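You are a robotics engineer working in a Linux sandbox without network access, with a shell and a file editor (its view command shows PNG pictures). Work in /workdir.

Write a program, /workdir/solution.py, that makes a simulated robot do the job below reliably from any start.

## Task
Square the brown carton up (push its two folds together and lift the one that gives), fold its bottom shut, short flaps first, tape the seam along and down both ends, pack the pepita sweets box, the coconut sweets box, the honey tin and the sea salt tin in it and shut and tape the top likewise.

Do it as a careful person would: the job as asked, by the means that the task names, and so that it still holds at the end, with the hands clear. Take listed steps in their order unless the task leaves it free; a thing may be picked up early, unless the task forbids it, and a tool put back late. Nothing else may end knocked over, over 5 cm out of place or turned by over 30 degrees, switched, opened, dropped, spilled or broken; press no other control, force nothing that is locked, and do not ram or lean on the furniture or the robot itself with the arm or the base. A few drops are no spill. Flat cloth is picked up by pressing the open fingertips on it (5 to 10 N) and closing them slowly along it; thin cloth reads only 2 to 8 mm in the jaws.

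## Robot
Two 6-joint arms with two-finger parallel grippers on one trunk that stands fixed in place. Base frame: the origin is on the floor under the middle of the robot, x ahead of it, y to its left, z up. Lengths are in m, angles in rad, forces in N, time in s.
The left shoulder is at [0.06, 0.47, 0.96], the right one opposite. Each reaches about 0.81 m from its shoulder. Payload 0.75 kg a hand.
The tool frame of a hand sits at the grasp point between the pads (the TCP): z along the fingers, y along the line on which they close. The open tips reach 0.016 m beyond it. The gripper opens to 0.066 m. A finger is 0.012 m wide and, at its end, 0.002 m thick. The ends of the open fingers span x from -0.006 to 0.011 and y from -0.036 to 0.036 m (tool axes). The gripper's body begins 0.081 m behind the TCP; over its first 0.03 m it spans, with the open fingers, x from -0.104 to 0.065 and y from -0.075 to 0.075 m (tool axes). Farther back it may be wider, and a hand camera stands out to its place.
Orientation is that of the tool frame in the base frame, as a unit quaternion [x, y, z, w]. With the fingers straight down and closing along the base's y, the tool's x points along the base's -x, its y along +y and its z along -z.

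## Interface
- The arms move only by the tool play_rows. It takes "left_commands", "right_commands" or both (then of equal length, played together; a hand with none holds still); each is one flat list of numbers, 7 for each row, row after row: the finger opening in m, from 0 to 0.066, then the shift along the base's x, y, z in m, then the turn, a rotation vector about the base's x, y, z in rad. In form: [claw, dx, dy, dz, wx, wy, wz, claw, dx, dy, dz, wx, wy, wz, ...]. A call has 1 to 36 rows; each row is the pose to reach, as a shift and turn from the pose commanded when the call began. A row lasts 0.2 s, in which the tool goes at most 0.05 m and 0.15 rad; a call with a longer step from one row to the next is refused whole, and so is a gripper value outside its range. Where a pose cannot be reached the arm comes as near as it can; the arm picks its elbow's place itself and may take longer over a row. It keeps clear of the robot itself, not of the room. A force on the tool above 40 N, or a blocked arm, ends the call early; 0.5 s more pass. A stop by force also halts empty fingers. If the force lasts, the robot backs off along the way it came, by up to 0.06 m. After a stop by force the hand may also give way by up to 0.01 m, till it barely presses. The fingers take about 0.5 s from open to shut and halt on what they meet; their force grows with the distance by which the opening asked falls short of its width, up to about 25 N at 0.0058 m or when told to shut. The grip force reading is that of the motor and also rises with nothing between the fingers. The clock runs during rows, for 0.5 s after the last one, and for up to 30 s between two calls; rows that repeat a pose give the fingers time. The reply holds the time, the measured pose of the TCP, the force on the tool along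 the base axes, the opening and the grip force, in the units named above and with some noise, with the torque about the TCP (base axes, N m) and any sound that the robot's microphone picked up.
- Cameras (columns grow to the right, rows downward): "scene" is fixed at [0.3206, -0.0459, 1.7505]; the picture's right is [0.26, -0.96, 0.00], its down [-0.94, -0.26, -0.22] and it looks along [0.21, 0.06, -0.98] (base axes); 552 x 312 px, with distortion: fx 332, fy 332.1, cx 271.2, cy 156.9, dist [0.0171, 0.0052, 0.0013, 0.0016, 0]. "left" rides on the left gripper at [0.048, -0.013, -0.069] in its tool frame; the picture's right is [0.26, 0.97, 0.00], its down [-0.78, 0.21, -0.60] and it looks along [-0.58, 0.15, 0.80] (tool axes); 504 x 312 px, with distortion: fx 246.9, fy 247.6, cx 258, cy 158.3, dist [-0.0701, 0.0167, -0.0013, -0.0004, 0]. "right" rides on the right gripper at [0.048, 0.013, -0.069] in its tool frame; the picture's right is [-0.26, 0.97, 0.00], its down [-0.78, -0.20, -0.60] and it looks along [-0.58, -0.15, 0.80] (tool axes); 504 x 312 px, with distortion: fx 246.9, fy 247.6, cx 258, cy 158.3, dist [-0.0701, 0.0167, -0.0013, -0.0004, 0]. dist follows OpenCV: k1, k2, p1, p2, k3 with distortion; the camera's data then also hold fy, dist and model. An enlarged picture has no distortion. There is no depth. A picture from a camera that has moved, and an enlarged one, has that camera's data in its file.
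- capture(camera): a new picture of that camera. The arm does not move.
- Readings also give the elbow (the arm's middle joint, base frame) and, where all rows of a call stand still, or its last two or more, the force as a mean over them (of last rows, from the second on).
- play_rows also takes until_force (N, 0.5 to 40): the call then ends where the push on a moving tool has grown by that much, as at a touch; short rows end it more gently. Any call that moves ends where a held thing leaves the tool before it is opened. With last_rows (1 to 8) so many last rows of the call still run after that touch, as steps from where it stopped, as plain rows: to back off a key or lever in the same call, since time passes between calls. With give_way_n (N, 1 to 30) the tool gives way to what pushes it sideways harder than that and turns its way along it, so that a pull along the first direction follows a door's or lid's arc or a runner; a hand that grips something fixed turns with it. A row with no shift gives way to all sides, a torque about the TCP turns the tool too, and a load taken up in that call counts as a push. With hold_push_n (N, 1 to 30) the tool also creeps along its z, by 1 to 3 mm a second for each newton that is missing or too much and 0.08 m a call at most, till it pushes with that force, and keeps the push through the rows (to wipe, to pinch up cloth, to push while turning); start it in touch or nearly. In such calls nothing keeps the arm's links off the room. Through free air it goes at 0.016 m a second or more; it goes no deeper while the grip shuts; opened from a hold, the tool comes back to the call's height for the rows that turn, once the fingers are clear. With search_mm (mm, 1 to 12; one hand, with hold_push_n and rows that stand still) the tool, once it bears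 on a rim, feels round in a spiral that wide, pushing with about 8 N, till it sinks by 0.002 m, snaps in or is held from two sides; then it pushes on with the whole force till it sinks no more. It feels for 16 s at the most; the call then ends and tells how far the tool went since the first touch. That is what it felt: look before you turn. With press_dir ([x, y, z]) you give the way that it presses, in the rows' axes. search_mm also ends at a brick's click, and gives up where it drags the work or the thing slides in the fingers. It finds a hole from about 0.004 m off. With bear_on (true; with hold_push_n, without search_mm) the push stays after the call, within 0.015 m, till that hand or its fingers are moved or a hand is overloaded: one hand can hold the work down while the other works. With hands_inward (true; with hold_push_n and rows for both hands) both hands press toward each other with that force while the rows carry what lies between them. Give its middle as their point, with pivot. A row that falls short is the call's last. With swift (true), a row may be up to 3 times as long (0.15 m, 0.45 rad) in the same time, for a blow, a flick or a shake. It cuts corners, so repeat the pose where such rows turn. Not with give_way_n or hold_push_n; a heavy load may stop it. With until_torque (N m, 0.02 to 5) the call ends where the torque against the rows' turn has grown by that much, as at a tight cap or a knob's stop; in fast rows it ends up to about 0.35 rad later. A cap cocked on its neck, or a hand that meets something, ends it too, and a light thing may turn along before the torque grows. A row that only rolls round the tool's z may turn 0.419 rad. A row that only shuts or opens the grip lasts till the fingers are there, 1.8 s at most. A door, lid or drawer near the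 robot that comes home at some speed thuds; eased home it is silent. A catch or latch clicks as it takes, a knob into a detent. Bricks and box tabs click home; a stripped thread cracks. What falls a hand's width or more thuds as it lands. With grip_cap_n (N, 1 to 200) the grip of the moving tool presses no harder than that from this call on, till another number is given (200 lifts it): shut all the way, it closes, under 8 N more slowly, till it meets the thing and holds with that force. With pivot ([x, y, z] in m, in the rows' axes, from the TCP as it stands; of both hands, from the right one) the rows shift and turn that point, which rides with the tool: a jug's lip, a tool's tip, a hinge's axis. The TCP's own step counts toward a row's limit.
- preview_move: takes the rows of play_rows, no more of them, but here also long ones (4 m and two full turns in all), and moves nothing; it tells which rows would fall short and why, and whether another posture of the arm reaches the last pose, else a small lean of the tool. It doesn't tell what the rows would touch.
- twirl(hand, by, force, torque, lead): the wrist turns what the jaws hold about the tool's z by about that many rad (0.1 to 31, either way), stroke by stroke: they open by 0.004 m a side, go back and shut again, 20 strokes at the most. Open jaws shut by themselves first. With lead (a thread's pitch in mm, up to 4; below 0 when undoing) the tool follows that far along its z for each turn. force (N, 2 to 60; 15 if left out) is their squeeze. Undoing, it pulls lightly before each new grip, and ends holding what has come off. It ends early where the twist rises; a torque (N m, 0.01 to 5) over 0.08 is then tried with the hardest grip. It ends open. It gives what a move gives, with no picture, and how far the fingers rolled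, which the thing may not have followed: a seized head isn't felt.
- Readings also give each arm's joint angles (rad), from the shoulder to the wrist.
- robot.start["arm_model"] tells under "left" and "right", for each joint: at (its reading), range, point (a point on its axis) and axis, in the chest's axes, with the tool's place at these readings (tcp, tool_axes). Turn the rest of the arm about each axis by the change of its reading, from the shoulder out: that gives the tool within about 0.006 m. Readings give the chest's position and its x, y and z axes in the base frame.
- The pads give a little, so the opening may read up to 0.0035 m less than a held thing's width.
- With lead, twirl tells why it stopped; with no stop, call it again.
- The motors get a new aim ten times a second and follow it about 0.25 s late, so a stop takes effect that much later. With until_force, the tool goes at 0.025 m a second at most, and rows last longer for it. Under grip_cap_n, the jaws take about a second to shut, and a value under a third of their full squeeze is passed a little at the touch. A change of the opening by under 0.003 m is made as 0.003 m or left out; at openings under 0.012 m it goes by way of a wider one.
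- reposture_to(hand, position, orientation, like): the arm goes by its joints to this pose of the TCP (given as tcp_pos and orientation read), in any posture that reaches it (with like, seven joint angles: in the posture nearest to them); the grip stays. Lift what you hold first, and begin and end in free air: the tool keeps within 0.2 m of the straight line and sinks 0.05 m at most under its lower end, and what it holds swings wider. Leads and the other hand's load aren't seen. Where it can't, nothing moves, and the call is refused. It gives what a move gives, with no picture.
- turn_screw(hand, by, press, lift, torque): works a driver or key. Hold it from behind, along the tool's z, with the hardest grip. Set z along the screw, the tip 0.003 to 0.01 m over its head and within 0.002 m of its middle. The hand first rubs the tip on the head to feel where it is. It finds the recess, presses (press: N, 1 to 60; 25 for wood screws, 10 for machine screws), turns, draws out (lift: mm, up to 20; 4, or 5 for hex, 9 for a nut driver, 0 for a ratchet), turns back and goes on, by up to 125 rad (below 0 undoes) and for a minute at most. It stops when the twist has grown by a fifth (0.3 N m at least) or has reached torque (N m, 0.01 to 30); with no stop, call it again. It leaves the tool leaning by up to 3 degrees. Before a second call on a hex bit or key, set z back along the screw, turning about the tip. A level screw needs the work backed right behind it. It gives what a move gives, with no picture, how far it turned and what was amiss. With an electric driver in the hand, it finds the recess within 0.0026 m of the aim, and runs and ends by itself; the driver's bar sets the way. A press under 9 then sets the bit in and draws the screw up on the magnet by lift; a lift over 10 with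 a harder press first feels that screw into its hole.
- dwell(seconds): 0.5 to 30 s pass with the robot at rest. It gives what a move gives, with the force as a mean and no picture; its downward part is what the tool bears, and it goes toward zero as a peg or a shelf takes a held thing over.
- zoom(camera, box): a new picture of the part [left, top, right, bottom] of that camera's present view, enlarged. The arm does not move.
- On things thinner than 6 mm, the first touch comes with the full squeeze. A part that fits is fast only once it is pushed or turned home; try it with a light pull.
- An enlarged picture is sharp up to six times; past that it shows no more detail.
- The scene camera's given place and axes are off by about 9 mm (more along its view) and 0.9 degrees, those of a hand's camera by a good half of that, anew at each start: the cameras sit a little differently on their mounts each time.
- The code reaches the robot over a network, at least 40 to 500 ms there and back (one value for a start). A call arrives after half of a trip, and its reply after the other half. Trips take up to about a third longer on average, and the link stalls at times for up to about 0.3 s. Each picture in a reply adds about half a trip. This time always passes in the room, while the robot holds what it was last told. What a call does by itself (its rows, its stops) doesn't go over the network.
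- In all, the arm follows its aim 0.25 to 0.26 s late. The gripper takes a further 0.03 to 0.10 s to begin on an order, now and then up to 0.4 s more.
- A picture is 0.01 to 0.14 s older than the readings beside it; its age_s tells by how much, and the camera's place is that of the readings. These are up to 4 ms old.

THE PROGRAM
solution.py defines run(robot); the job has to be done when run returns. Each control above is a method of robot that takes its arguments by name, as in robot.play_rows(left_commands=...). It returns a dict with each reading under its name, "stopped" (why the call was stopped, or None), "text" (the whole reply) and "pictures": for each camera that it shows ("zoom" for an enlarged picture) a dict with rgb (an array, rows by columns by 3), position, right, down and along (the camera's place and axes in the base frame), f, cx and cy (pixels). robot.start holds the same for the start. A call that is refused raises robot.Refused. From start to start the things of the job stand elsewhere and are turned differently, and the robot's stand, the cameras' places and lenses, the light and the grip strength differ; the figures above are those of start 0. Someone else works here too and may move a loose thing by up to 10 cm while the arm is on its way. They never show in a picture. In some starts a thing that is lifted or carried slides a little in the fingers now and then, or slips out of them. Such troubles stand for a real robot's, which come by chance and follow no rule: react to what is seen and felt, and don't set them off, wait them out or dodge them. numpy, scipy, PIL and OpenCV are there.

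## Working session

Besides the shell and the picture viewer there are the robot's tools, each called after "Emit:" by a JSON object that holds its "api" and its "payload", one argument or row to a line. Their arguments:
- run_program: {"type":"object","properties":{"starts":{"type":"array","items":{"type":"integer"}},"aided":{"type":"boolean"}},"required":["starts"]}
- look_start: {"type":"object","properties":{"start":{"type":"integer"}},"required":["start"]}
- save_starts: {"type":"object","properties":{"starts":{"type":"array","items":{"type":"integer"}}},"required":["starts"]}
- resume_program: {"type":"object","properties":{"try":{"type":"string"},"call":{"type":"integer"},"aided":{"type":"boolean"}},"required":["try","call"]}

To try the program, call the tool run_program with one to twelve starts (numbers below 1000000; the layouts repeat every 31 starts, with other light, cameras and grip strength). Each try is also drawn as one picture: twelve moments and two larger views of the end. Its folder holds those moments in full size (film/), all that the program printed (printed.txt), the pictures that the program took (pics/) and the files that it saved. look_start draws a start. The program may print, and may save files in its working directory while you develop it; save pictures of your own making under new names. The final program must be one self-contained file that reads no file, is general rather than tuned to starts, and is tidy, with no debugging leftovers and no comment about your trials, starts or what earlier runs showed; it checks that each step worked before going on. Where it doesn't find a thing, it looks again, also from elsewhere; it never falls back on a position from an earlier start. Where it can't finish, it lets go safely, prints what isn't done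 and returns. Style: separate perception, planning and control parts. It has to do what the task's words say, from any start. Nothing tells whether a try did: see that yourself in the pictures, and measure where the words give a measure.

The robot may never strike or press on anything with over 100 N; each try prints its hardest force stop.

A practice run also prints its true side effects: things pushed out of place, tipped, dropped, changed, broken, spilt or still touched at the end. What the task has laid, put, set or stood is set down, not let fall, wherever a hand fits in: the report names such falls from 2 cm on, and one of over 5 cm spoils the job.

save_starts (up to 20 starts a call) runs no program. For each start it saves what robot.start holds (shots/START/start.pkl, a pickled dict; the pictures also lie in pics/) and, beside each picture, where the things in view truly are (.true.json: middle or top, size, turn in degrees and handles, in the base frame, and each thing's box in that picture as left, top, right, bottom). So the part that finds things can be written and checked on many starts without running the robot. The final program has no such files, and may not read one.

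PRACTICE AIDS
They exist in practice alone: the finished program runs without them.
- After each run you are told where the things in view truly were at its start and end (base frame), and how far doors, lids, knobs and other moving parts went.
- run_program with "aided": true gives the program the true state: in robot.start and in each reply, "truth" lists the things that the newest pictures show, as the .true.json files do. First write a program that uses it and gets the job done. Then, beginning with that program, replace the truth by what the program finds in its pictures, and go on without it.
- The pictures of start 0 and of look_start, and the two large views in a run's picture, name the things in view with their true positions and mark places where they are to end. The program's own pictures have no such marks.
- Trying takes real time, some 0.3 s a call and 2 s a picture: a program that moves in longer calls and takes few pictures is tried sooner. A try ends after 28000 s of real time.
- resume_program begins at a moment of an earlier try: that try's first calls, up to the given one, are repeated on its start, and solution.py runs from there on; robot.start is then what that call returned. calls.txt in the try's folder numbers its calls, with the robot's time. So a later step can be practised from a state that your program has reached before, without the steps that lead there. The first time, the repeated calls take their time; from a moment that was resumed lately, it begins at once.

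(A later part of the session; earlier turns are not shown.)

Emit:
{"api": "resume_program", "payload": {
  "try": "047_start3",
  "call": 219,
  "aided": true
}}

```text
start 3: the program ran to its end; ended at 352 s after 6 calls; force stops 0; side effects: pc gun is still touched; picture: runs/048_start3/film.png
truly, at the start (base frame, m): brown carton middle [0.478, -0.071, 0.732], turned -83.0 degrees; pepita sweets box middle [0.519, 0.236, 0.753], turned 77.0 degrees; brown carton inside top [0.434, -0.077, 0.803], turned -83.0 degrees; coconut sweets box middle [0.63, 0.325, 0.758], turned 85.0 degrees; honey tin middle [0.614, 0.221, 0.759], turned 81.0 degrees; sea salt tin middle [0.535, 0.339, 0.759], turned 81.0 degrees; brown carton front bottom flap middle [0.392, -0.082, 0.732], turned to 0.0 degrees (shut 90.0, open 0.0); brown carton back bottom flap middle [0.409, -0.221, 0.741], turned to 0.0 degrees (shut 90.0, open 0.0); brown carton left bottom flap middle [0.392, -0.052, 0.738], turned to 0.0 degrees (shut 90.0, open 0.0); brown carton back wall middle [0.495, -0.21, 0.741], turned to 178.0 degrees (shut 90.0, open 0.0); brown carton left wall middle [0.474, -0.041, 0.738], turned to 2.0 degrees (shut 90.0, open 0.0); brown carton left top flap middle [0.556, -0.031, 0.738], turned to 0.0 degrees (shut 90.0, open 0.0); brown carton front top flap middle [0.564, -0.061, 0.732], turned to 0.0 degrees (shut 90.0, open 0.0); brown carton back top flap middle [0.581, -0.2, 0.741], turned to 0.0 degrees (shut 90.0, open 0.0); parts board middle [0.574, 0.278, 0.734], turned 81.0 degrees; red tape gun middle [0.572, -0.459, 0.759], turned 6.0 degrees
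truly, at the end (base frame, m): brown carton middle [0.415, -0.154, 0.851], turned 2.0 degrees; pepita sweets box middle [0.519, 0.236, 0.753], turned 77.0 degrees; brown carton inside top [0.412, -0.082, 0.896], turned 2.0 degrees; coconut sweets box middle [0.63, 0.325, 0.758], turned 85.0 degrees; honey tin middle [0.614, 0.221, 0.759], turned 81.0 degrees; sea salt tin middle [0.535, 0.339, 0.759], turned 81.0 degrees; red tape gun middle [0.413, -0.081, 1.062], turned 3.0 degrees; brown carton back bottom flap middle [0.415, -0.046, 0.902], turned to 90.3 degrees (shut 90.0, open 0.0); brown carton left bottom flap middle [0.348, -0.086, 0.898], turned to 90.0 degrees (shut 90.0, open 0.0); brown carton back wall middle [0.413, -0.01, 0.851], turned to 91.8 degrees (shut 90.0, open 0.0); brown carton front bottom flap middle [0.413, -0.118, 0.902], turned to 90.3 degrees (shut 90.0, open 0.0); brown carton right bottom flap middle [0.48, -0.079, 0.898], turned to 90.0 degrees (shut 90.0, open 0.0); brown carton left wall middle [0.312, -0.086, 0.851], turned to 88.2 degrees (shut 90.0, open 0.0); brown carton right wall middle [0.516, -0.078, 0.851], turned to 88.2 degrees (shut 90.0, open 0.0); brown carton back top flap middle [0.413, -0.01, 0.765], turned to -1.5 degrees (shut 90.0, open 0.0); parts board middle [0.574, 0.278, 0.734], turned 81.0 degrees
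truly, parts that move: brown carton front bottom flap turns from 90 (shut) to 0 (open) degrees: 0 at the start, 0 to 90.3 on the way, 90.3 at the end; brown carton back bottom flap turns from 90 (shut) to 0 (open) degrees: 0 at the start, 0 to 90.3 on the way, 90.3 at the end; brown carton left bottom flap turns from 90 (shut) to 0 (open) degrees: 0 at the start, 0 to 90 on the way, 90 at the end; brown carton back wall turns from 90 (shut) to 0 (open) degrees: 178 at the start, 91.7 to 178 on the way, 91.8 at the end; brown carton left wall turns from 90 (shut) to 0 (open) degrees: 2 at the start, 2 to 88.3 on the way, 88.2 at the end; brown carton left top flap turns from 90 (shut) to 0 (open) degrees: 0 at the start, 0 to 0 on the way, 0 at the end; brown carton front top flap turns from 90 (shut) to 0 (open) degrees: 0 at the start, 0 to 0 on the way, 0 at the end; brown carton back top flap turns from 90 (shut) to 0 (open) degrees: 0 at the start, -3.2 to 0 on the way, -1.5 at the end
[114.   5. -66.] -0.62 220 (0.112, -0.06, 80) [0.551, -0.073, 0.984] droop 0 twist 0 [ 7.2  1.1 -5.4] 0.0216 
[110.   5.   3.] -0.26 221 (0.112, 0.004, 80) [0.548, -0.073, 1.054] droop 0 twist 1 [ 2.6  0.1 -3.8] 0.0216 rip
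[89.  4. 17.] 0.05 222 (0.09, 0.016, 72) [0.506, -0.075, 1.068] droop 1 twist 1 [ 2.9  1.7 -2.5] 0.0216 
[81.  4. 14.] -0.21 223 (0.08, 0.01, 68) [0.485, -0.077, 1.065] droop 0 twist 0 [2.2 0.9 1.3] 0.0216 rip
[31.  2. 14.] -0.25 224 (0.03, 0.008, 60) [0.414, -0.081, 1.062] droop 0 twist 1 [2.4 0.7 3.1] 0.0216 rip, rip
225 SETBACK the right hand cannot reach move>postures_along
    ~~~~~~~~~~~^^^^^^^^^^^^^^^^^^^^^^^^^^^^^^^^^^^
  File "solution.py", line 1049, in follow
    postures = {side: self.arms[side].postures_along(path)
                      ~~~~~~~~~~~~~~~~~~~~~~~~~~~~~~^^^^^^
  File "solution.py", line 985, in postures_along
    raise Setback(f'the {self.side} hand cannot reach')
<run_path>.Setback: the right hand cannot reach

calls 225 t 352.4
```

```bash
cd /workdir; ls; wc -l part/*.py tools/*
```

```text
__pycache__
exp
part
pics
runs
shots
solution.py
src
start0
tools
  191 part/0_geometry.py
  222 part/1_perception.py
  269 part/2_shapes.py
  139 part/3_planning.py
  119 part/4_strokes.py
  177 part/5_control.py
  119 part/6_lookout.py
   37 part/7_job.py
  111 tools/ba.py
   97 tools/dev.py
    9 tools/dry
   28 tools/fit.py
    3 tools/last
   30 tools/lib.py
   14 tools/mk
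   27 tools/mock.py
   15 tools/mont.py
   41 tools/util.py
   35 tools/world.py
 1683 total
```

```bash
cd /workdir; cat part/0_geometry.py part/3_planning.py
```

```text
"""Square up a flat carton, tape its bottom shut, pack four things in it and tape its top shut.

The file has five parts: geometry and the robot's model, perception, planning, control and the job.
Lengths are in m, forces in N, joint angles in rad and all other angles in degrees. A pose is a
4 x 4 matrix in the base frame, a path is an array of poses, and a hand's pose is that of the point
between its fingertips.
"""
import itertools
import math
from typing import NamedTuple

import cv2
import numpy as np
from scipy import sparse
from scipy.sparse.csgraph import dijkstra
from scipy.spatial.transform import Rotation

# ======================================================================================================
# Geometry and the robot's model
# ======================================================================================================

X, Y, Z = np.eye(3)


def vec(*values):
    return np.array(values, float)


def length(v):
    return np.linalg.norm(v, axis=-1)


def unit(v):
    return v / (length(v)[..., None] + 1e-12)


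def wrapped(angle, period=360):
    return (angle + period / 2) % period - period / 2


def shift(x=0.0, y=0.0, z=0.0):
    pose = np.zeros(np.broadcast(x, y, z).shape + (4, 4)) + np.eye(4)
    pose[..., 0, 3], pose[..., 1, 3], pose[..., 2, 3] = x, y, z
    return pose


def at(point):
    return shift(*np.moveaxis(np.asarray(point, float), -1, 0))


def _about(i, j, angle):
    pose = np.zeros(np.shape(angle) + (4, 4)) + np.eye(4)
    cos, sin = np.cos(np.radians(angle)), np.sin(np.radians(angle))
    pose[..., i, i], pose[..., j, j], pose[..., j, i], pose[..., i, j] = cos, cos, sin, -sin
    return pose


def about_x(angle):
    return _about(1, 2, angle)


def about_y(angle):
    return _about(2, 0, angle)


def about_z(angle):
    return _about(0, 1, angle)


def turned(rotation_vector):
    pose = np.zeros(np.shape(rotation_vector)[:-1] + (4, 4)) + np.eye(4)
    pose[..., :3, :3] = Rotation.from_rotvec(rotation_vector).as_matrix()
    return pose


def place_of(pose):
    return pose[..., :3, 3]


def turn_of(pose):
    return Rotation.from_matrix(pose[..., :3, :3]).as_rotvec()


def yaw_of(pose):
    return math.degrees(math.atan2(pose[1, 0], pose[0, 0]))


def inverse(pose):
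    return np.linalg.inv(pose)


def moved(pose, points):
    """The points (n x 3) as each of the poses places them."""
    return np.asarray(points) @ np.swapaxes(pose[..., :3, :3], -1, -2) + pose[..., None, :3, 3]


def aimed(azimuth, pitch, roll=0.0):
    """A hand that points to the azimuth and down by the pitch; unrolled, its camera is underneath."""
    return about_z(azimuth) @ about_y(90 + np.asarray(pitch)) @ about_z(roll)


def filled_in(paths, step, turn):
    """Paths of equal length with poses put in, so that no step is over `step` m or `turn` degrees."""
    paths = [np.asarray(path) for path in paths]
    shifts = [np.diff(place_of(path), axis=0) for path in paths]
    turns = [turn_of(path[1:] @ inverse(path[:-1])) for path in paths]
    counts = np.maximum(length(np.array(shifts)) / step, np.degrees(length(np.array(turns))) / turn)
    counts = np.maximum(np.ceil(counts.max(axis=0) - 1e-6), 1).astype(int)
    leg = np.repeat(np.arange(len(counts)), counts)
    part = np.concatenate([np.arange(1, n + 1) / n for n in counts])[:, None]
    result = []
    for path, along, around in zip(paths, shifts, turns):
        poses = turned(around[leg] * part) @ path[leg]
        poses[:, :3, 3] = place_of(path[leg]) + along[leg] * part
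        result.append(np.concatenate([path[:1], poses]))
    return result


OPEN = 0.066
FINGERTIPS = shift(0.002, 0, 0.016)
JOINT_LOW = vec(-3.054, -1.815, 0.35, -3.054, -1.833, -3.054)
JOINT_HIGH = vec(3.054, 1.222, 2.9, 3.054, 2.199, 3.054)
JOINT_GIVE = vec(14, 2.6, 2.85, 12.4, 7.3, 10) * 1e-3      # rad per N m
JOINT_DRAG = vec(5, 10.3, 7, 3.2, 2.5, 5) * 1e-3           # rad by which friction holds a joint back
LINK_MASSES = ((1, 0.8, (0.042, 0, 0.21)), (2, 0.75, (0, 0, 0.18)), (6, 0.8, (-0.02, 0, -0.121)))


class Kinematics:
    """One arm's geometry, with the errors of its mount and of its joints' zeros."""

    UPPER_ARM = shift(0.0595, 0, 0.3)
    FOREARM = shift(0, 0, 0.3)
    HAND = shift(0, 0, 0.1998) @ FINGERTIPS

    def __init__(self, side, errors=np.zeros(12)):
        self.mirror = -1.0 if side == 'left' else 1.0
        self.signs = vec(self.mirror, 1, 1, self.mirror, 1, self.mirror)
        self.zeros = errors[:6]
        self.mount = at(vec(0.06, -0.47 * self.mirror, 0.96) + errors[6:9]) @ turned(errors[9:12])

    def links(self, q):
        """The poses of the six joints and of the hand."""
        a = np.moveaxis(np.degrees((q + self.zeros) * self.signs), -1, 0)
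        steps = (self.mount @ about_z(a[0]), about_y(a[1]), self.UPPER_ARM @ about_y(a[2]),
                 self.FOREARM @ about_z(a[3]), about_y(a[4]), about_z(a[5]), self.HAND)
        return list(itertools.accumulate(steps, np.matmul))

    def hand(self, q):
        return self.links(q)[6]

    def postures(self, hand):
        """The two sets of joint angles that reach each pose; not numbers where it is out of reach."""
        wrist = inverse(self.mount) @ hand @ inverse(self.HAND)
        x, y, z = np.moveaxis(place_of(wrist), -1, 0)
        upper, fore, kink = math.hypot(0.0595, 0.3), 0.3, math.atan2(0.0595, 0.3)
        cos = (x * x + y * y + z * z - upper ** 2 - fore ** 2) / (2 * upper * fore)
        bend = np.arccos(np.where(np.abs(cos) <= 1, cos, np.nan))
        waist = np.arctan2(y, x)
        lean = np.arctan2(np.hypot(x, y), z) - np.arctan2(fore * np.sin(bend), upper + fore * cos)
        rest = about_y(-np.degrees(lean + bend)) @ about_z(-np.degrees(waist)) @ wrist
        both = [np.stack([waist, lean - kink, bend + kink,
                          np.arctan2(k * rest[..., 1, 2], k * rest[..., 0, 2]),
                          k * np.arccos(np.clip(rest[..., 2, 2], -1, 1)),
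                          np.arctan2(k * rest[..., 2, 1], -k * rest[..., 2, 0])], -1) for k in (1, -1)]
        return np.array(both) * self.signs - self.zeros

    def torques(self, links, link, point, force):
        """What a force at a point of one link does to the joints."""
        joints = np.stack(links[:6], -3)
        axes = np.stack([joints[..., i, :3, k] for i, k in enumerate((2, 1, 1, 2, 1, 2))], -2)
        levers = moved(links[link], [point]) - place_of(joints)
        moments = np.cross(levers, np.asarray(force)[..., None, :])
        return (moments * axes).sum(-1) * self.signs * (np.arange(6) <= link)

    def balls(self, q, opening, carried=()):
        """Centres and radii of balls that cover the arm, and what it carries, at each posture."""
        fingers = [(x, side * (opening / 2 + y), z, r) for side in (-1, 1) for x, y, z, r in (
            (0, 0.002, -0.006, 0.006), (-0.001, 0.005, -0.021, 0.010),
            (-0.002, 0.009, -0.043, 0.017), (-0.002, 0.01, -0.071, 0.025))]
        rail = [(-0.017, y, -0.101, 0.027) for y in (-0.055, -0.02, 0.02, 0.055)]
        body = [(-0.057, 0, -0.136, 0.03), (-0.092, 0, -0.131, 0.032), (0.046, 0.013 * self.mirror, -0.086, 0.02),
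                (0, 0, -0.14, 0.04), (0, 0, -0.18, 0.04), (0, 0, -0.216, 0.042)]
        upper_arm = [(0, 0, z, 0.055) for z in (0.05, 0.13, 0.21, 0.29)]
        forearm = [(0, 0, 0, 0.06)] + [(0, 0, z, 0.042) for z in (0.07, 0.13, 0.19, 0.25)]
        links = self.links(q)
        groups = [(links[1], np.array(upper_arm)), (links[2], np.array(forearm)),
                  (links[6], np.array(fingers + rail + body + list(carried)))]
        return (np.concatenate([moved(pose, group[:, :3]) for pose, group in groups], -2),
                np.concatenate([group[:, 3] for _, group in groups]))


# ======================================================================================================
# Planning: reach, clearance and ways through free air
# ======================================================================================================

class Setback(Exception):
    """Something did not go as planned."""


SIDES = ('left', 'right')
STRAIGHT_WRIST = 0.22      # nearer than this to straight, the wrist cannot follow rows
RESTING = vec(0.1, -0.5, 1.9, 0, 1.4, 0)
ROBOT_STAND = {'platform': ((-0.4, -0.72, 0.79), (0.18, 0.72, 0.833)), 'mast': ((-0.4, -0.2, 0.8), (0.0, 0.2, 2.0))}


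class Planner:
    """Knows what stands in the room, as boxes, and finds what the arms can do among it."""

    def __init__(self, arms):
        self.arms = arms
        self.boxes = {}
        self.random = np.random.default_rng(0)
        for name, corners in ROBOT_STAND.items():
            self.put(name, corners)

    def put(self, name, corners, pose=np.eye(4)):
        low, high = np.min(corners, 0), np.max(corners, 0)
        self.boxes[name] = [(inverse(pose @ at((low + high) / 2)), (high - low) / 2)]

    def put_shape(self, name, shape):
        self.boxes[name] = [(inverse(pose @ at(solid.corners.mean(0))), np.ptp(solid.corners, axis=0) / 2)
                            for solid, pose in shape]

    def forget(self, name):
        self.boxes.pop(name, None)

    def distances(self, points, ignored=()):
        """How far each point is from the nearest thing."""
        nearest = np.full(points.shape[:-1], np.inf)
        for name in self.boxes.keys() - set(ignored):
            for into, half in self.boxes[name]:
                beyond = np.abs(points @ into[:3, :3].T + into[:3, 3]) - half
                nearest = np.minimum(nearest, length(np.maximum(beyond, 0)) + np.minimum(beyond.max(-1), 0))
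        return nearest

    def clearance(self, side, q, opening, touching=(), other_arm=False):
        """For each posture, the arm's least distance from the room, from itself and from the other arm."""
        arm = self.arms[side]
        centres, radii = arm.kinematics.balls(q, opening, arm.carried)
        gaps = self.distances(centres, touching) - radii
        gaps[..., radii <= 0.01] += 0.02 * bool(touching)
        foot = place_of(arm.kinematics.mount) - 0.1 * Z
        own = length(centres[..., 9:, None, :] - centres[..., None, :4, :]) - radii[9:, None] - radii[:4]
        least = [gaps.min(-1), own.min((-1, -2)), (length(centres[..., 9:, :] - foot) - radii[9:]).min(-1) - 0.1]
        if other_arm:
            others, other_radii = self.arms[SIDES[side == 'left']].balls()
            least.append((length(centres[..., None, :] - others) - radii[:, None] - other_radii).min((-1, -2)) - 0.01)
        return np.min(least, 0)

    def rated(self, side, path, opening, touching=()):
        """The ease of a hand's path, up to 1 and below 0 if it cannot be done, and the posture to begin in."""
        path = np.reshape(path, (-1, 4, 4))
        arm, options = self.arms[side], [(-9.0, -9.0, None)]
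        for q in arm.kinematics.postures(filled_in([np.concatenate([path[:1], path])], 0.02, 6)[0]):
            if np.isfinite(q).all():
                slack = min((q - JOINT_LOW).min() - 0.03, (JOINT_HIGH - q).min() - 0.03,
                            np.abs(q[:, 4]).min() - STRAIGHT_WRIST, 1 - np.abs(np.diff(q, axis=0)).max())
                ease = min(slack / 0.25, self.clearance(side, q, opening, touching).min() / 0.02, 1)
                options.append((ease - 0.02 * np.abs(q[0] - arm.q).max(), ease, q[0]))
        return max(options, key=lambda option: option[0])[1:]

    def route(self, side, goal):
        """Postures that lead through free air from the arm's present one to the goal."""
        arm = self.arms[side]
        ends = np.array([arm.goal_q, goal])
        end_gaps = self.clearance(side, ends, arm.opening, other_arm=True)

        def free(q, margin):
            near_ends = (end_gaps - 0.002 + 0.03 * length(q[:, None] - ends)).min(1)
            return self.clearance(side, q, arm.opening, other_arm=True) > np.minimum(margin, near_ends)

        for count, margin in ((0, 0.025), (150, 0.025), (400, 0.02), (700, 0.01)):
            nodes = ends[0] + self.random.uniform(-0.2, 1.2, (count, 1)).clip(0, 1) * (ends[1] - ends[0])
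            nodes += self.random.normal(size=(count, 6)) * self.random.uniform(0.05, 0.7, (count, 1))
            usable = ((nodes > JOINT_LOW + 0.1) & (nodes < JOINT_HIGH - 0.1)).all(1) & (np.abs(nodes[:, 4]) > 0.35)
            nodes = np.vstack([ends, nodes[usable & free(nodes, margin + 0.01)]])
            costs = length((nodes[:, None] - nodes) * [1, 1, 1, 0.5, 0.5, 0.3]) + 0.05
            checked = set()
            for _ in range(600):
                after = dijkstra(costs, indices=1, return_predecessors=True)[1]
                if after[0] < 0:
                    break
                way = [0]
                while way[-1] != 1:
                    way.append(after[way[-1]])
                for i, j in set(zip(way, way[1:])) - checked:
                    checked.add((i, j))
                    if not free(np.linspace(nodes[i], nodes[j], 2 + int(costs[i, j] / 0.03)), margin).all():
                        costs[i, j] = costs[j, i] = 0
                if costs[way[:-1], way[1:]].all():
                    return nodes[way]
        raise Setback(f'no free way for the {side} arm')

    def viewpoints(self, side, target, near, far, count=20000):
        """Free postures in which the hand's camera has the target in sight, and the camera's places."""
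        low, high = vec(-0.6, -0.9, 0.7, -2.2, 0.45, -2.6), vec(1.3, 0.8, 2.5, 2.2, 1.9, 2.6)
        q = self.random.uniform(low, high, (count, 6))
        hands = self.arms[side].kinematics.hand(q)
        eyes = moved(hands, [(0.046, 0, -0.085)])[:, 0]
        gaze = hands[:, :3, :3] @ unit(vec(-0.36, -0.08 * self.arms[side].kinematics.mirror, 0.93))
        distance = length(target - eyes)
        good = ((unit(target - eyes) * gaze).sum(1) > 0.96) & (distance > near) & (distance < far)
        good[good] = self.clearance(side, q[good], OPEN, other_arm=True) > 0.04
        return q[good], eyes[good]

    def tour(self, side, targets, stops):
        """So many viewpoints for each target, as different as can be in every joint, in a short order."""
        chosen = [self.arms[side].q]
        for q in [self.viewpoints(side, target, 0.3, 0.62, 60000)[0] for target in targets] * stops:
            chosen.append(q[length((q[:, None] - chosen) / q.std(0)).min(1).argmax()])
        ordered = [chosen.pop(0)]
        while chosen:
            ordered.append(chosen.pop(length(np.array(chosen) - ordered[-1]).argmin()))
        return ordered[1:]


def easiest(options, ease, what):
    """The first of the options that is easy, or else the easiest that can be done."""
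    best, best_ease = None, 0.0
    for option in options:
        own = ease(option)
        if own > 0.8:
            return option
        if own > best_ease * 1.1:
            best, best_ease = option, own
    if not best_ease:
        raise Setback(f'no room or reach to {what}')
    return best
```

```bash
cd /workdir; cat part/4_strokes.py part/5_control.py
```

```text
# ======================================================================================================
# Planning: the hands' paths for each piece of work
# ======================================================================================================

def raised(pose, height):
    return shift(z=height) @ pose


def backed(pose, distance):
    return pose @ shift(z=-distance)


def joined(*paths):
    return np.concatenate([np.reshape(path, (-1, 4, 4)) for path in paths])


def slid(start, end, count=13):
    """Poses from one to another that is shifted and turned about the upright."""
    part = np.linspace(0, 1, count)
    return at(part[:, None] * place_of(end - start)) @ spun(start, 0, 0, part * yaw_of(end @ inverse(start)))


def in_folds(flat, hold, wall, tilt=0.0):
    """Both hands' closed tips in the folds, with the right wall lifted by `wall` and the lowest one by `tilt`."""
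    wall, tilt = np.broadcast_arrays(wall, tilt)
    foot = -0.2 * np.cos(np.radians(tilt))
    left = shift(hold['along'], 0, CARD + 0.2 * np.sin(np.radians(tilt))) @ about_x(0.35 * tilt)
    right = shift(hold['along'], foot - 0.14 * np.cos(np.radians(wall)), CARD + 0.14 * np.sin(np.radians(wall)))
    return {'left': flat @ left @ aimed(-90, hold['left'][0], -90) @ about_y(hold['left'][1]),
            'right': flat @ right @ aimed(90, hold['right'][0], 90) @ about_y(hold['right'][1])}


# From the flat carton's frame to that of the squared one, which lies with its bottom toward the robot.
LYING = shift(0, -0.1, HALF_WIDE + CARD / 2) @ about_y(-90) @ about_z(90)
ON_FLAPS, ON_BOTTOM = HALF_HIGH + FLAP, HALF_HIGH + CARD


def pinch(carton, flap, along, depth, lean, roll):
    """A hand that has a flap between its fingers, in the carton's frame."""
    hinge = at(moved(carton.shear, [place_of(HINGES[flap])])[0]) @ about_z(90 * flap - carton.skew * (1 - flap % 2))
    return hinge @ about_y(-carton.upper[flap]) @ shift(0, along, FLAP - depth) @ aimed(90, 90 - lean, roll)


def standing_up(lying, table_z, end, yaw):
    """The carton's poses as it is tipped up over its far edge, brought to `end` and turned by `yaw`."""
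    part = np.linspace(0, 1, 19)
    tip = 90 * np.minimum(part * 1.3, 1)
    middle = place_of(lying) + part[:, None] * (end - place_of(lying))
    middle[:, 2] = table_z + ON_FLAPS * np.sin(np.radians(tip)) + (lying[2, 3] - table_z) * np.cos(np.radians(tip))
    return at(middle) @ about_z(yaw * part ** 2) @ at(-place_of(lying)) @ lying @ about_x(tip)


def on_flap(flap, angle, radius, along=0.0):
    """The point on a flap's outer face, as a pose with the carton's axes."""
    return at(place_of(HINGES[flap] @ about_y(-np.asarray(angle)) @ shift(0.003, along, radius)))


def folding_shorts(angles):
    """The left hand's open tips on the near flap and the right hand's inner finger on the far one."""
    angles = np.asarray(angles)
    return {'left': on_flap(NEAR, angles, 0.052) @ aimed(0, np.clip(angles, 20, 40)),
            'right': shift(0.03) @ on_flap(FAR, angles, 0.052, np.interp(angles, (30, 80), (0, 0.035))) @ aimed(90, 62)}


def astride_far_wall(inside, depth, opening, lean):
    """The right hand with its inner fingertip so far inside the far wall and under its hinge."""
    return (shift(HALF_LONG - inside, 0.04, HALF_HIGH - CARD - depth) @ about_y(-lean)
            @ shift(opening / 2) @ aimed(90, 62))


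def holding_near_short(angle=93):
    return on_flap(NEAR, angle, 0.05, -0.03) @ aimed(0, 38)


def folding_right_long(angles):
    return on_flap(RIGHT, angles, 0.048, 0.03) @ aimed(90, np.clip(angles, 15, 50))


def hooking_left_long(angles):
    return shift(y=-OPEN / 2) @ on_flap(LEFT, angles, np.interp(angles, (0, 90), (0.05, 0.039)), 0.055) @ aimed(0, 45)


# The hand on the tape gun's handle, in the gun's frame: turned so that the wrist can follow the whole seam.
ON_HANDLE = shift(-0.045, -0.018, -0.018) @ aimed(180, 90)


def hoisting(gun):
    """The lying tape gun's poses as it is rolled upright on its roller's end, so that it cannot droop."""
    roll = np.linspace(0, 90, 16)
    turns = about_x(roll) @ about_z(-np.interp(roll, (0, 40, 90), (0, 45, 70)))
    foot = ROLLER @ shift(z=-GUN_HALF_THICK)
    lift = ROLLER_RADIUS * length(turns[:, :2, 2]) + np.interp(roll, (60, 90), (0, 0.04))
    return gun @ foot @ shift(z=lift) @ turns @ inverse(foot)


def roller_at(x, z, pitch):
    """The tape gun's pose in the carton's frame, its roller at x along the seam and z over the shut face."""
    return shift(x, 0, z + HALF_HIGH + 0.003) @ about_y(pitch) @ about_x(90) @ inverse(ROLLER)


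TAPE_STROKE = {'onto': [(0.15, 0.0, 70), (0.135, -0.06, 80)],
               'up': [(0.115, -0.06, 80), (0.115, 0.0, 80)],
               'over': [(0.1, 0.012, 78), (0.03, 0.012, 65)],
               'along': [(-0.04, 0.012, 50), (-0.1, 0.012, 25)],
               'down': [(-0.115, 0.0, 25), (-0.115, -0.06, 25)],
               'cut': [(-0.115, -0.065, 65)],
               'off': [(-0.15, -0.06, 55), (-0.15, 0.03, 45)]}


def beside_seam():
    return shift(0.0, 0.05, HALF_HIGH + 0.003) @ aimed(-80, 32)


def squeezing_sides(gap, roll, pitch):
    """The left hand's closed tips and the right hand's open ones on the long walls, for turning over."""
    return {'left': shift(0, HALF_WIDE + 0.002 + gap, -0.01) @ aimed(-90, pitch),
            'right': shift(0, -HALF_WIDE - 0.002 - gap, -0.01) @ aimed(90, pitch, 180 - roll)}


# ======================================================================================================
# Control
# ======================================================================================================

class Arm:
    """One arm's readings and what it was last told. Its orders allow for the joints' give and friction."""

    def __init__(self, side, readings):
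        self.side = side
        self.nominal = self.kinematics = Kinematics(side)
        self.read(readings)
        self.opening = min(self.width, OPEN)
        self.carried, self.load = [], []
        self.lose_track()

    def read(self, readings):
        self.q = np.delete(vec(*readings[f'{self.side}_joint angles']), 2)
        self.force = vec(*readings[f'{self.side}_wrist_force'])
        self.width = readings[f'{self.side}_grip_width']

    def lose_track(self):
        """Take the measured pose for the commanded one, which is not known at the start or after a stop."""
        self.goal_q, self.order = self.q, self.tool_pose(self.q)
        self.push, self.strain, self.trim, self.heading = np.zeros(3), np.zeros(6), np.zeros(6), np.zeros(6)
        self.on_track = False

    @property
    def pose(self):
        return self.kinematics.hand(self.q)

    @property
    def goal(self):
        return self.kinematics.hand(self.goal_q)

    def balls(self):
        return self.kinematics.balls(self.q, self.width, self.carried)

    def tool_pose(self, q):
        return self.nominal.hand(q) @ inverse(FINGERTIPS)

    def postures_along(self, path):
        both = self.kinematics.postures(path)
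        q = both[np.abs(both[:, 0] - self.goal_q).sum(1).argmin()]
        if not ((q[1:] > JOINT_LOW) & (q[1:] < JOINT_HIGH) & (np.abs(np.diff(q, axis=0)) < 1)).all():
            raise Setback(f'the {self.side} hand cannot reach')
        return q[1:]

    def orders(self, postures, pushes):
        """The tool poses to command so that the arm goes through the postures, pushing with these forces."""
        links = self.kinematics.links(postures)
        weight = sum(self.kinematics.torques(links, link, point, -9.81 * mass * Z)
                     for link, mass, point in [*LINK_MASSES, *self.load])
        strains = self.kinematics.torques(links, 6, (0, 0, 0), pushes) * JOINT_GIVE
        told = []
        for q, sag, strain in zip(postures, weight * JOINT_GIVE, strains):
            self.heading = np.clip(self.heading + (q + strain - self.goal_q - self.strain) / 0.003, -1, 1)
            self.trim = self.trim * math.exp(-np.abs(q - self.goal_q).max() / 0.3)
            self.goal_q, self.strain = q, strain
            told.append(q + strain - sag + self.heading * JOINT_DRAG + self.trim)
        self.push = pushes[-1]
        return self.tool_pose(np.array(told))


class Rig:
    """Moves the arms and takes the pictures."""

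    def __init__(self, robot):
        self.robot = robot
        self.arms = {side: Arm(side, robot.start) for side in SIDES}
        self.calibration = Calibration()
        self.sounds = ''

    def adopt(self, calibration):
        self.calibration = calibration
        for side, arm in self.arms.items():
            arm.kinematics = calibration.arm(side)

    def call(self, control, sides, **arguments):
        try:
            reply = getattr(self.robot, control)(**arguments)
        except self.robot.Refused as refusal:
            trouble = f'refused: {refusal}'
        else:
            for arm in self.arms.values():
                arm.read(reply)
            self.sounds += str(reply.get('heard', ''))
            trouble = reply['stopped'] or next((key for key in reply if 'out of reach' in key), None)
        if trouble:
            for side in sides:
                self.arms[side].lose_track()
            raise Setback(trouble)

    def play(self, orders, **options):
        """Command these tool poses, in rows no longer than the robot takes."""
        paths = filled_in([np.concatenate([[self.arms[side].order], poses]) for side, poses in orders.items()],
                          0.049, 8.4)
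        for first in range(1, len(paths[0]), 36):
            commands = {}
            for side, path in zip(orders, paths):
                arm, poses = self.arms[side], path[first:first + 36]
                rows = np.c_[np.full(len(poses), arm.opening), place_of(poses - arm.order),
                             turn_of(poses @ inverse(arm.order))]
                commands[f'{side}_commands'], arm.order = rows.ravel().tolist(), poses[-1]
            self.call('play_rows', orders, **commands, **options)

    def follow(self, paths, speed=0.1, pushes=None, openings=None, **options):
        """Lead one hand, or both in step, through poses. A push builds up along the way and stays till the next move."""
        ways = [np.concatenate([[self.arms[side].goal], np.reshape(path, (-1, 4, 4))]) for side, path in paths.items()]
        postures = {side: self.arms[side].postures_along(path)
                    for side, path in zip(paths, filled_in(ways, 0.2 * speed, min(7.0, 2 + 50 * speed)))}
        orders = {}
        for side, q in postures.items():
            arm = self.arms[side]
            arm.opening = (openings or {}).get(side, arm.opening)
            orders[side] = arm.orders(q, np.linspace(arm.push, (pushes or {}).get(side, 0 * Z), len(q) + 1)[1:])
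        self.play(orders, **options)

    def move(self, side, path, speed=0.1, push=0 * Z):
        self.follow({side: path}, speed, {side: push})

    def grip(self, side, opening, force=200):
        arm = self.arms[side]
        self.follow({side: [arm.goal] * 3}, pushes={side: arm.push}, openings={side: opening}, grip_cap_n=force)

    def settle(self, *sides, tolerance=0.0012):
        """Trim the orders till the hands, which must touch nothing, stand at their goals."""
        for _ in range(3):
            arms = [arm for arm in map(self.arms.get, sides) if length(place_of(arm.goal - arm.pose)) > tolerance]
            for arm in arms:
                arm.trim = arm.trim + 0.8 * np.clip(arm.goal_q - arm.q, -0.03, 0.03)
                arm.heading = np.clip(arm.heading + (arm.goal_q - arm.q) / 0.004, -1, 1)
            if arms:
                self.follow({arm.side: arm.goal for arm in arms})

    def swing(self, side, q):
        """Go to a posture by the joints, which also makes the commanded pose known."""
        arm = self.arms[side]
        arm.order, arm.on_track = arm.orders(q[None], np.zeros((1, 3)))[0], True
        self.call('reposture_to', [side], hand=side, position=place_of(arm.order).tolist(),
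                  orientation=Rotation.from_matrix(arm.order[:3, :3]).as_quat().tolist(),
                  like=np.insert(q, 2, 0).tolist())

    def travel(self, side, route):
        """Go along a route of postures: in rows where the wrist is bent, by the joints where it is straight."""
        arm, way = self.arms[side], []
        for start, end in zip(route, route[1:]):
            hands = arm.kinematics.hand(np.linspace(start, end, 11))
            rows = max(length(np.diff(place_of(hands), axis=0)).max() / 0.0045, np.abs(end - start).max() / 0.25,
                       length(turn_of(hands[1:] @ inverse(hands[:-1]))).max() / 0.0135)
            way.extend(np.linspace(start, end, 2 + int(rows * (1.5 if arm.carried else 1)))[1:])
        bends = np.abs(np.r_[route[0][4], np.array(way)[:, 4]])
        straight = np.minimum(bends[1:], bends[:-1]) < STRAIGHT_WRIST - 0.01
        for by_joints, stretch in itertools.groupby(zip(straight, way), lambda pair: pair[0]):
            q = np.array([posture for _, posture in stretch])
            if by_joints:
                self.swing(side, q[-1])
            else:
                self.play({side: arm.orders(q, np.zeros((len(q), 3)))})
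        if not arm.on_track:
            self.swing(side, route[-1])

    def wait(self, seconds):
        self.call('dwell', [], seconds=seconds)

    def view(self, camera, box=None):
        """A new picture, enlarged from the box if one is given."""
        if box is None:
            picture = self.robot.capture(camera=camera)['pictures'][camera]
        else:
            picture = self.robot.zoom(camera=camera, box=[int(round(edge)) for edge in box])['pictures']['zoom']
        view = View(picture, camera, self.arms[camera].q if camera in SIDES else None)
        view.pose = self.calibration.camera_poses([view])[0]
        view.balls = tuple(map(np.concatenate, zip(*(arm.kinematics.balls(arm.q, arm.width)
                                                     for arm in self.arms.values()))))
        return view
```

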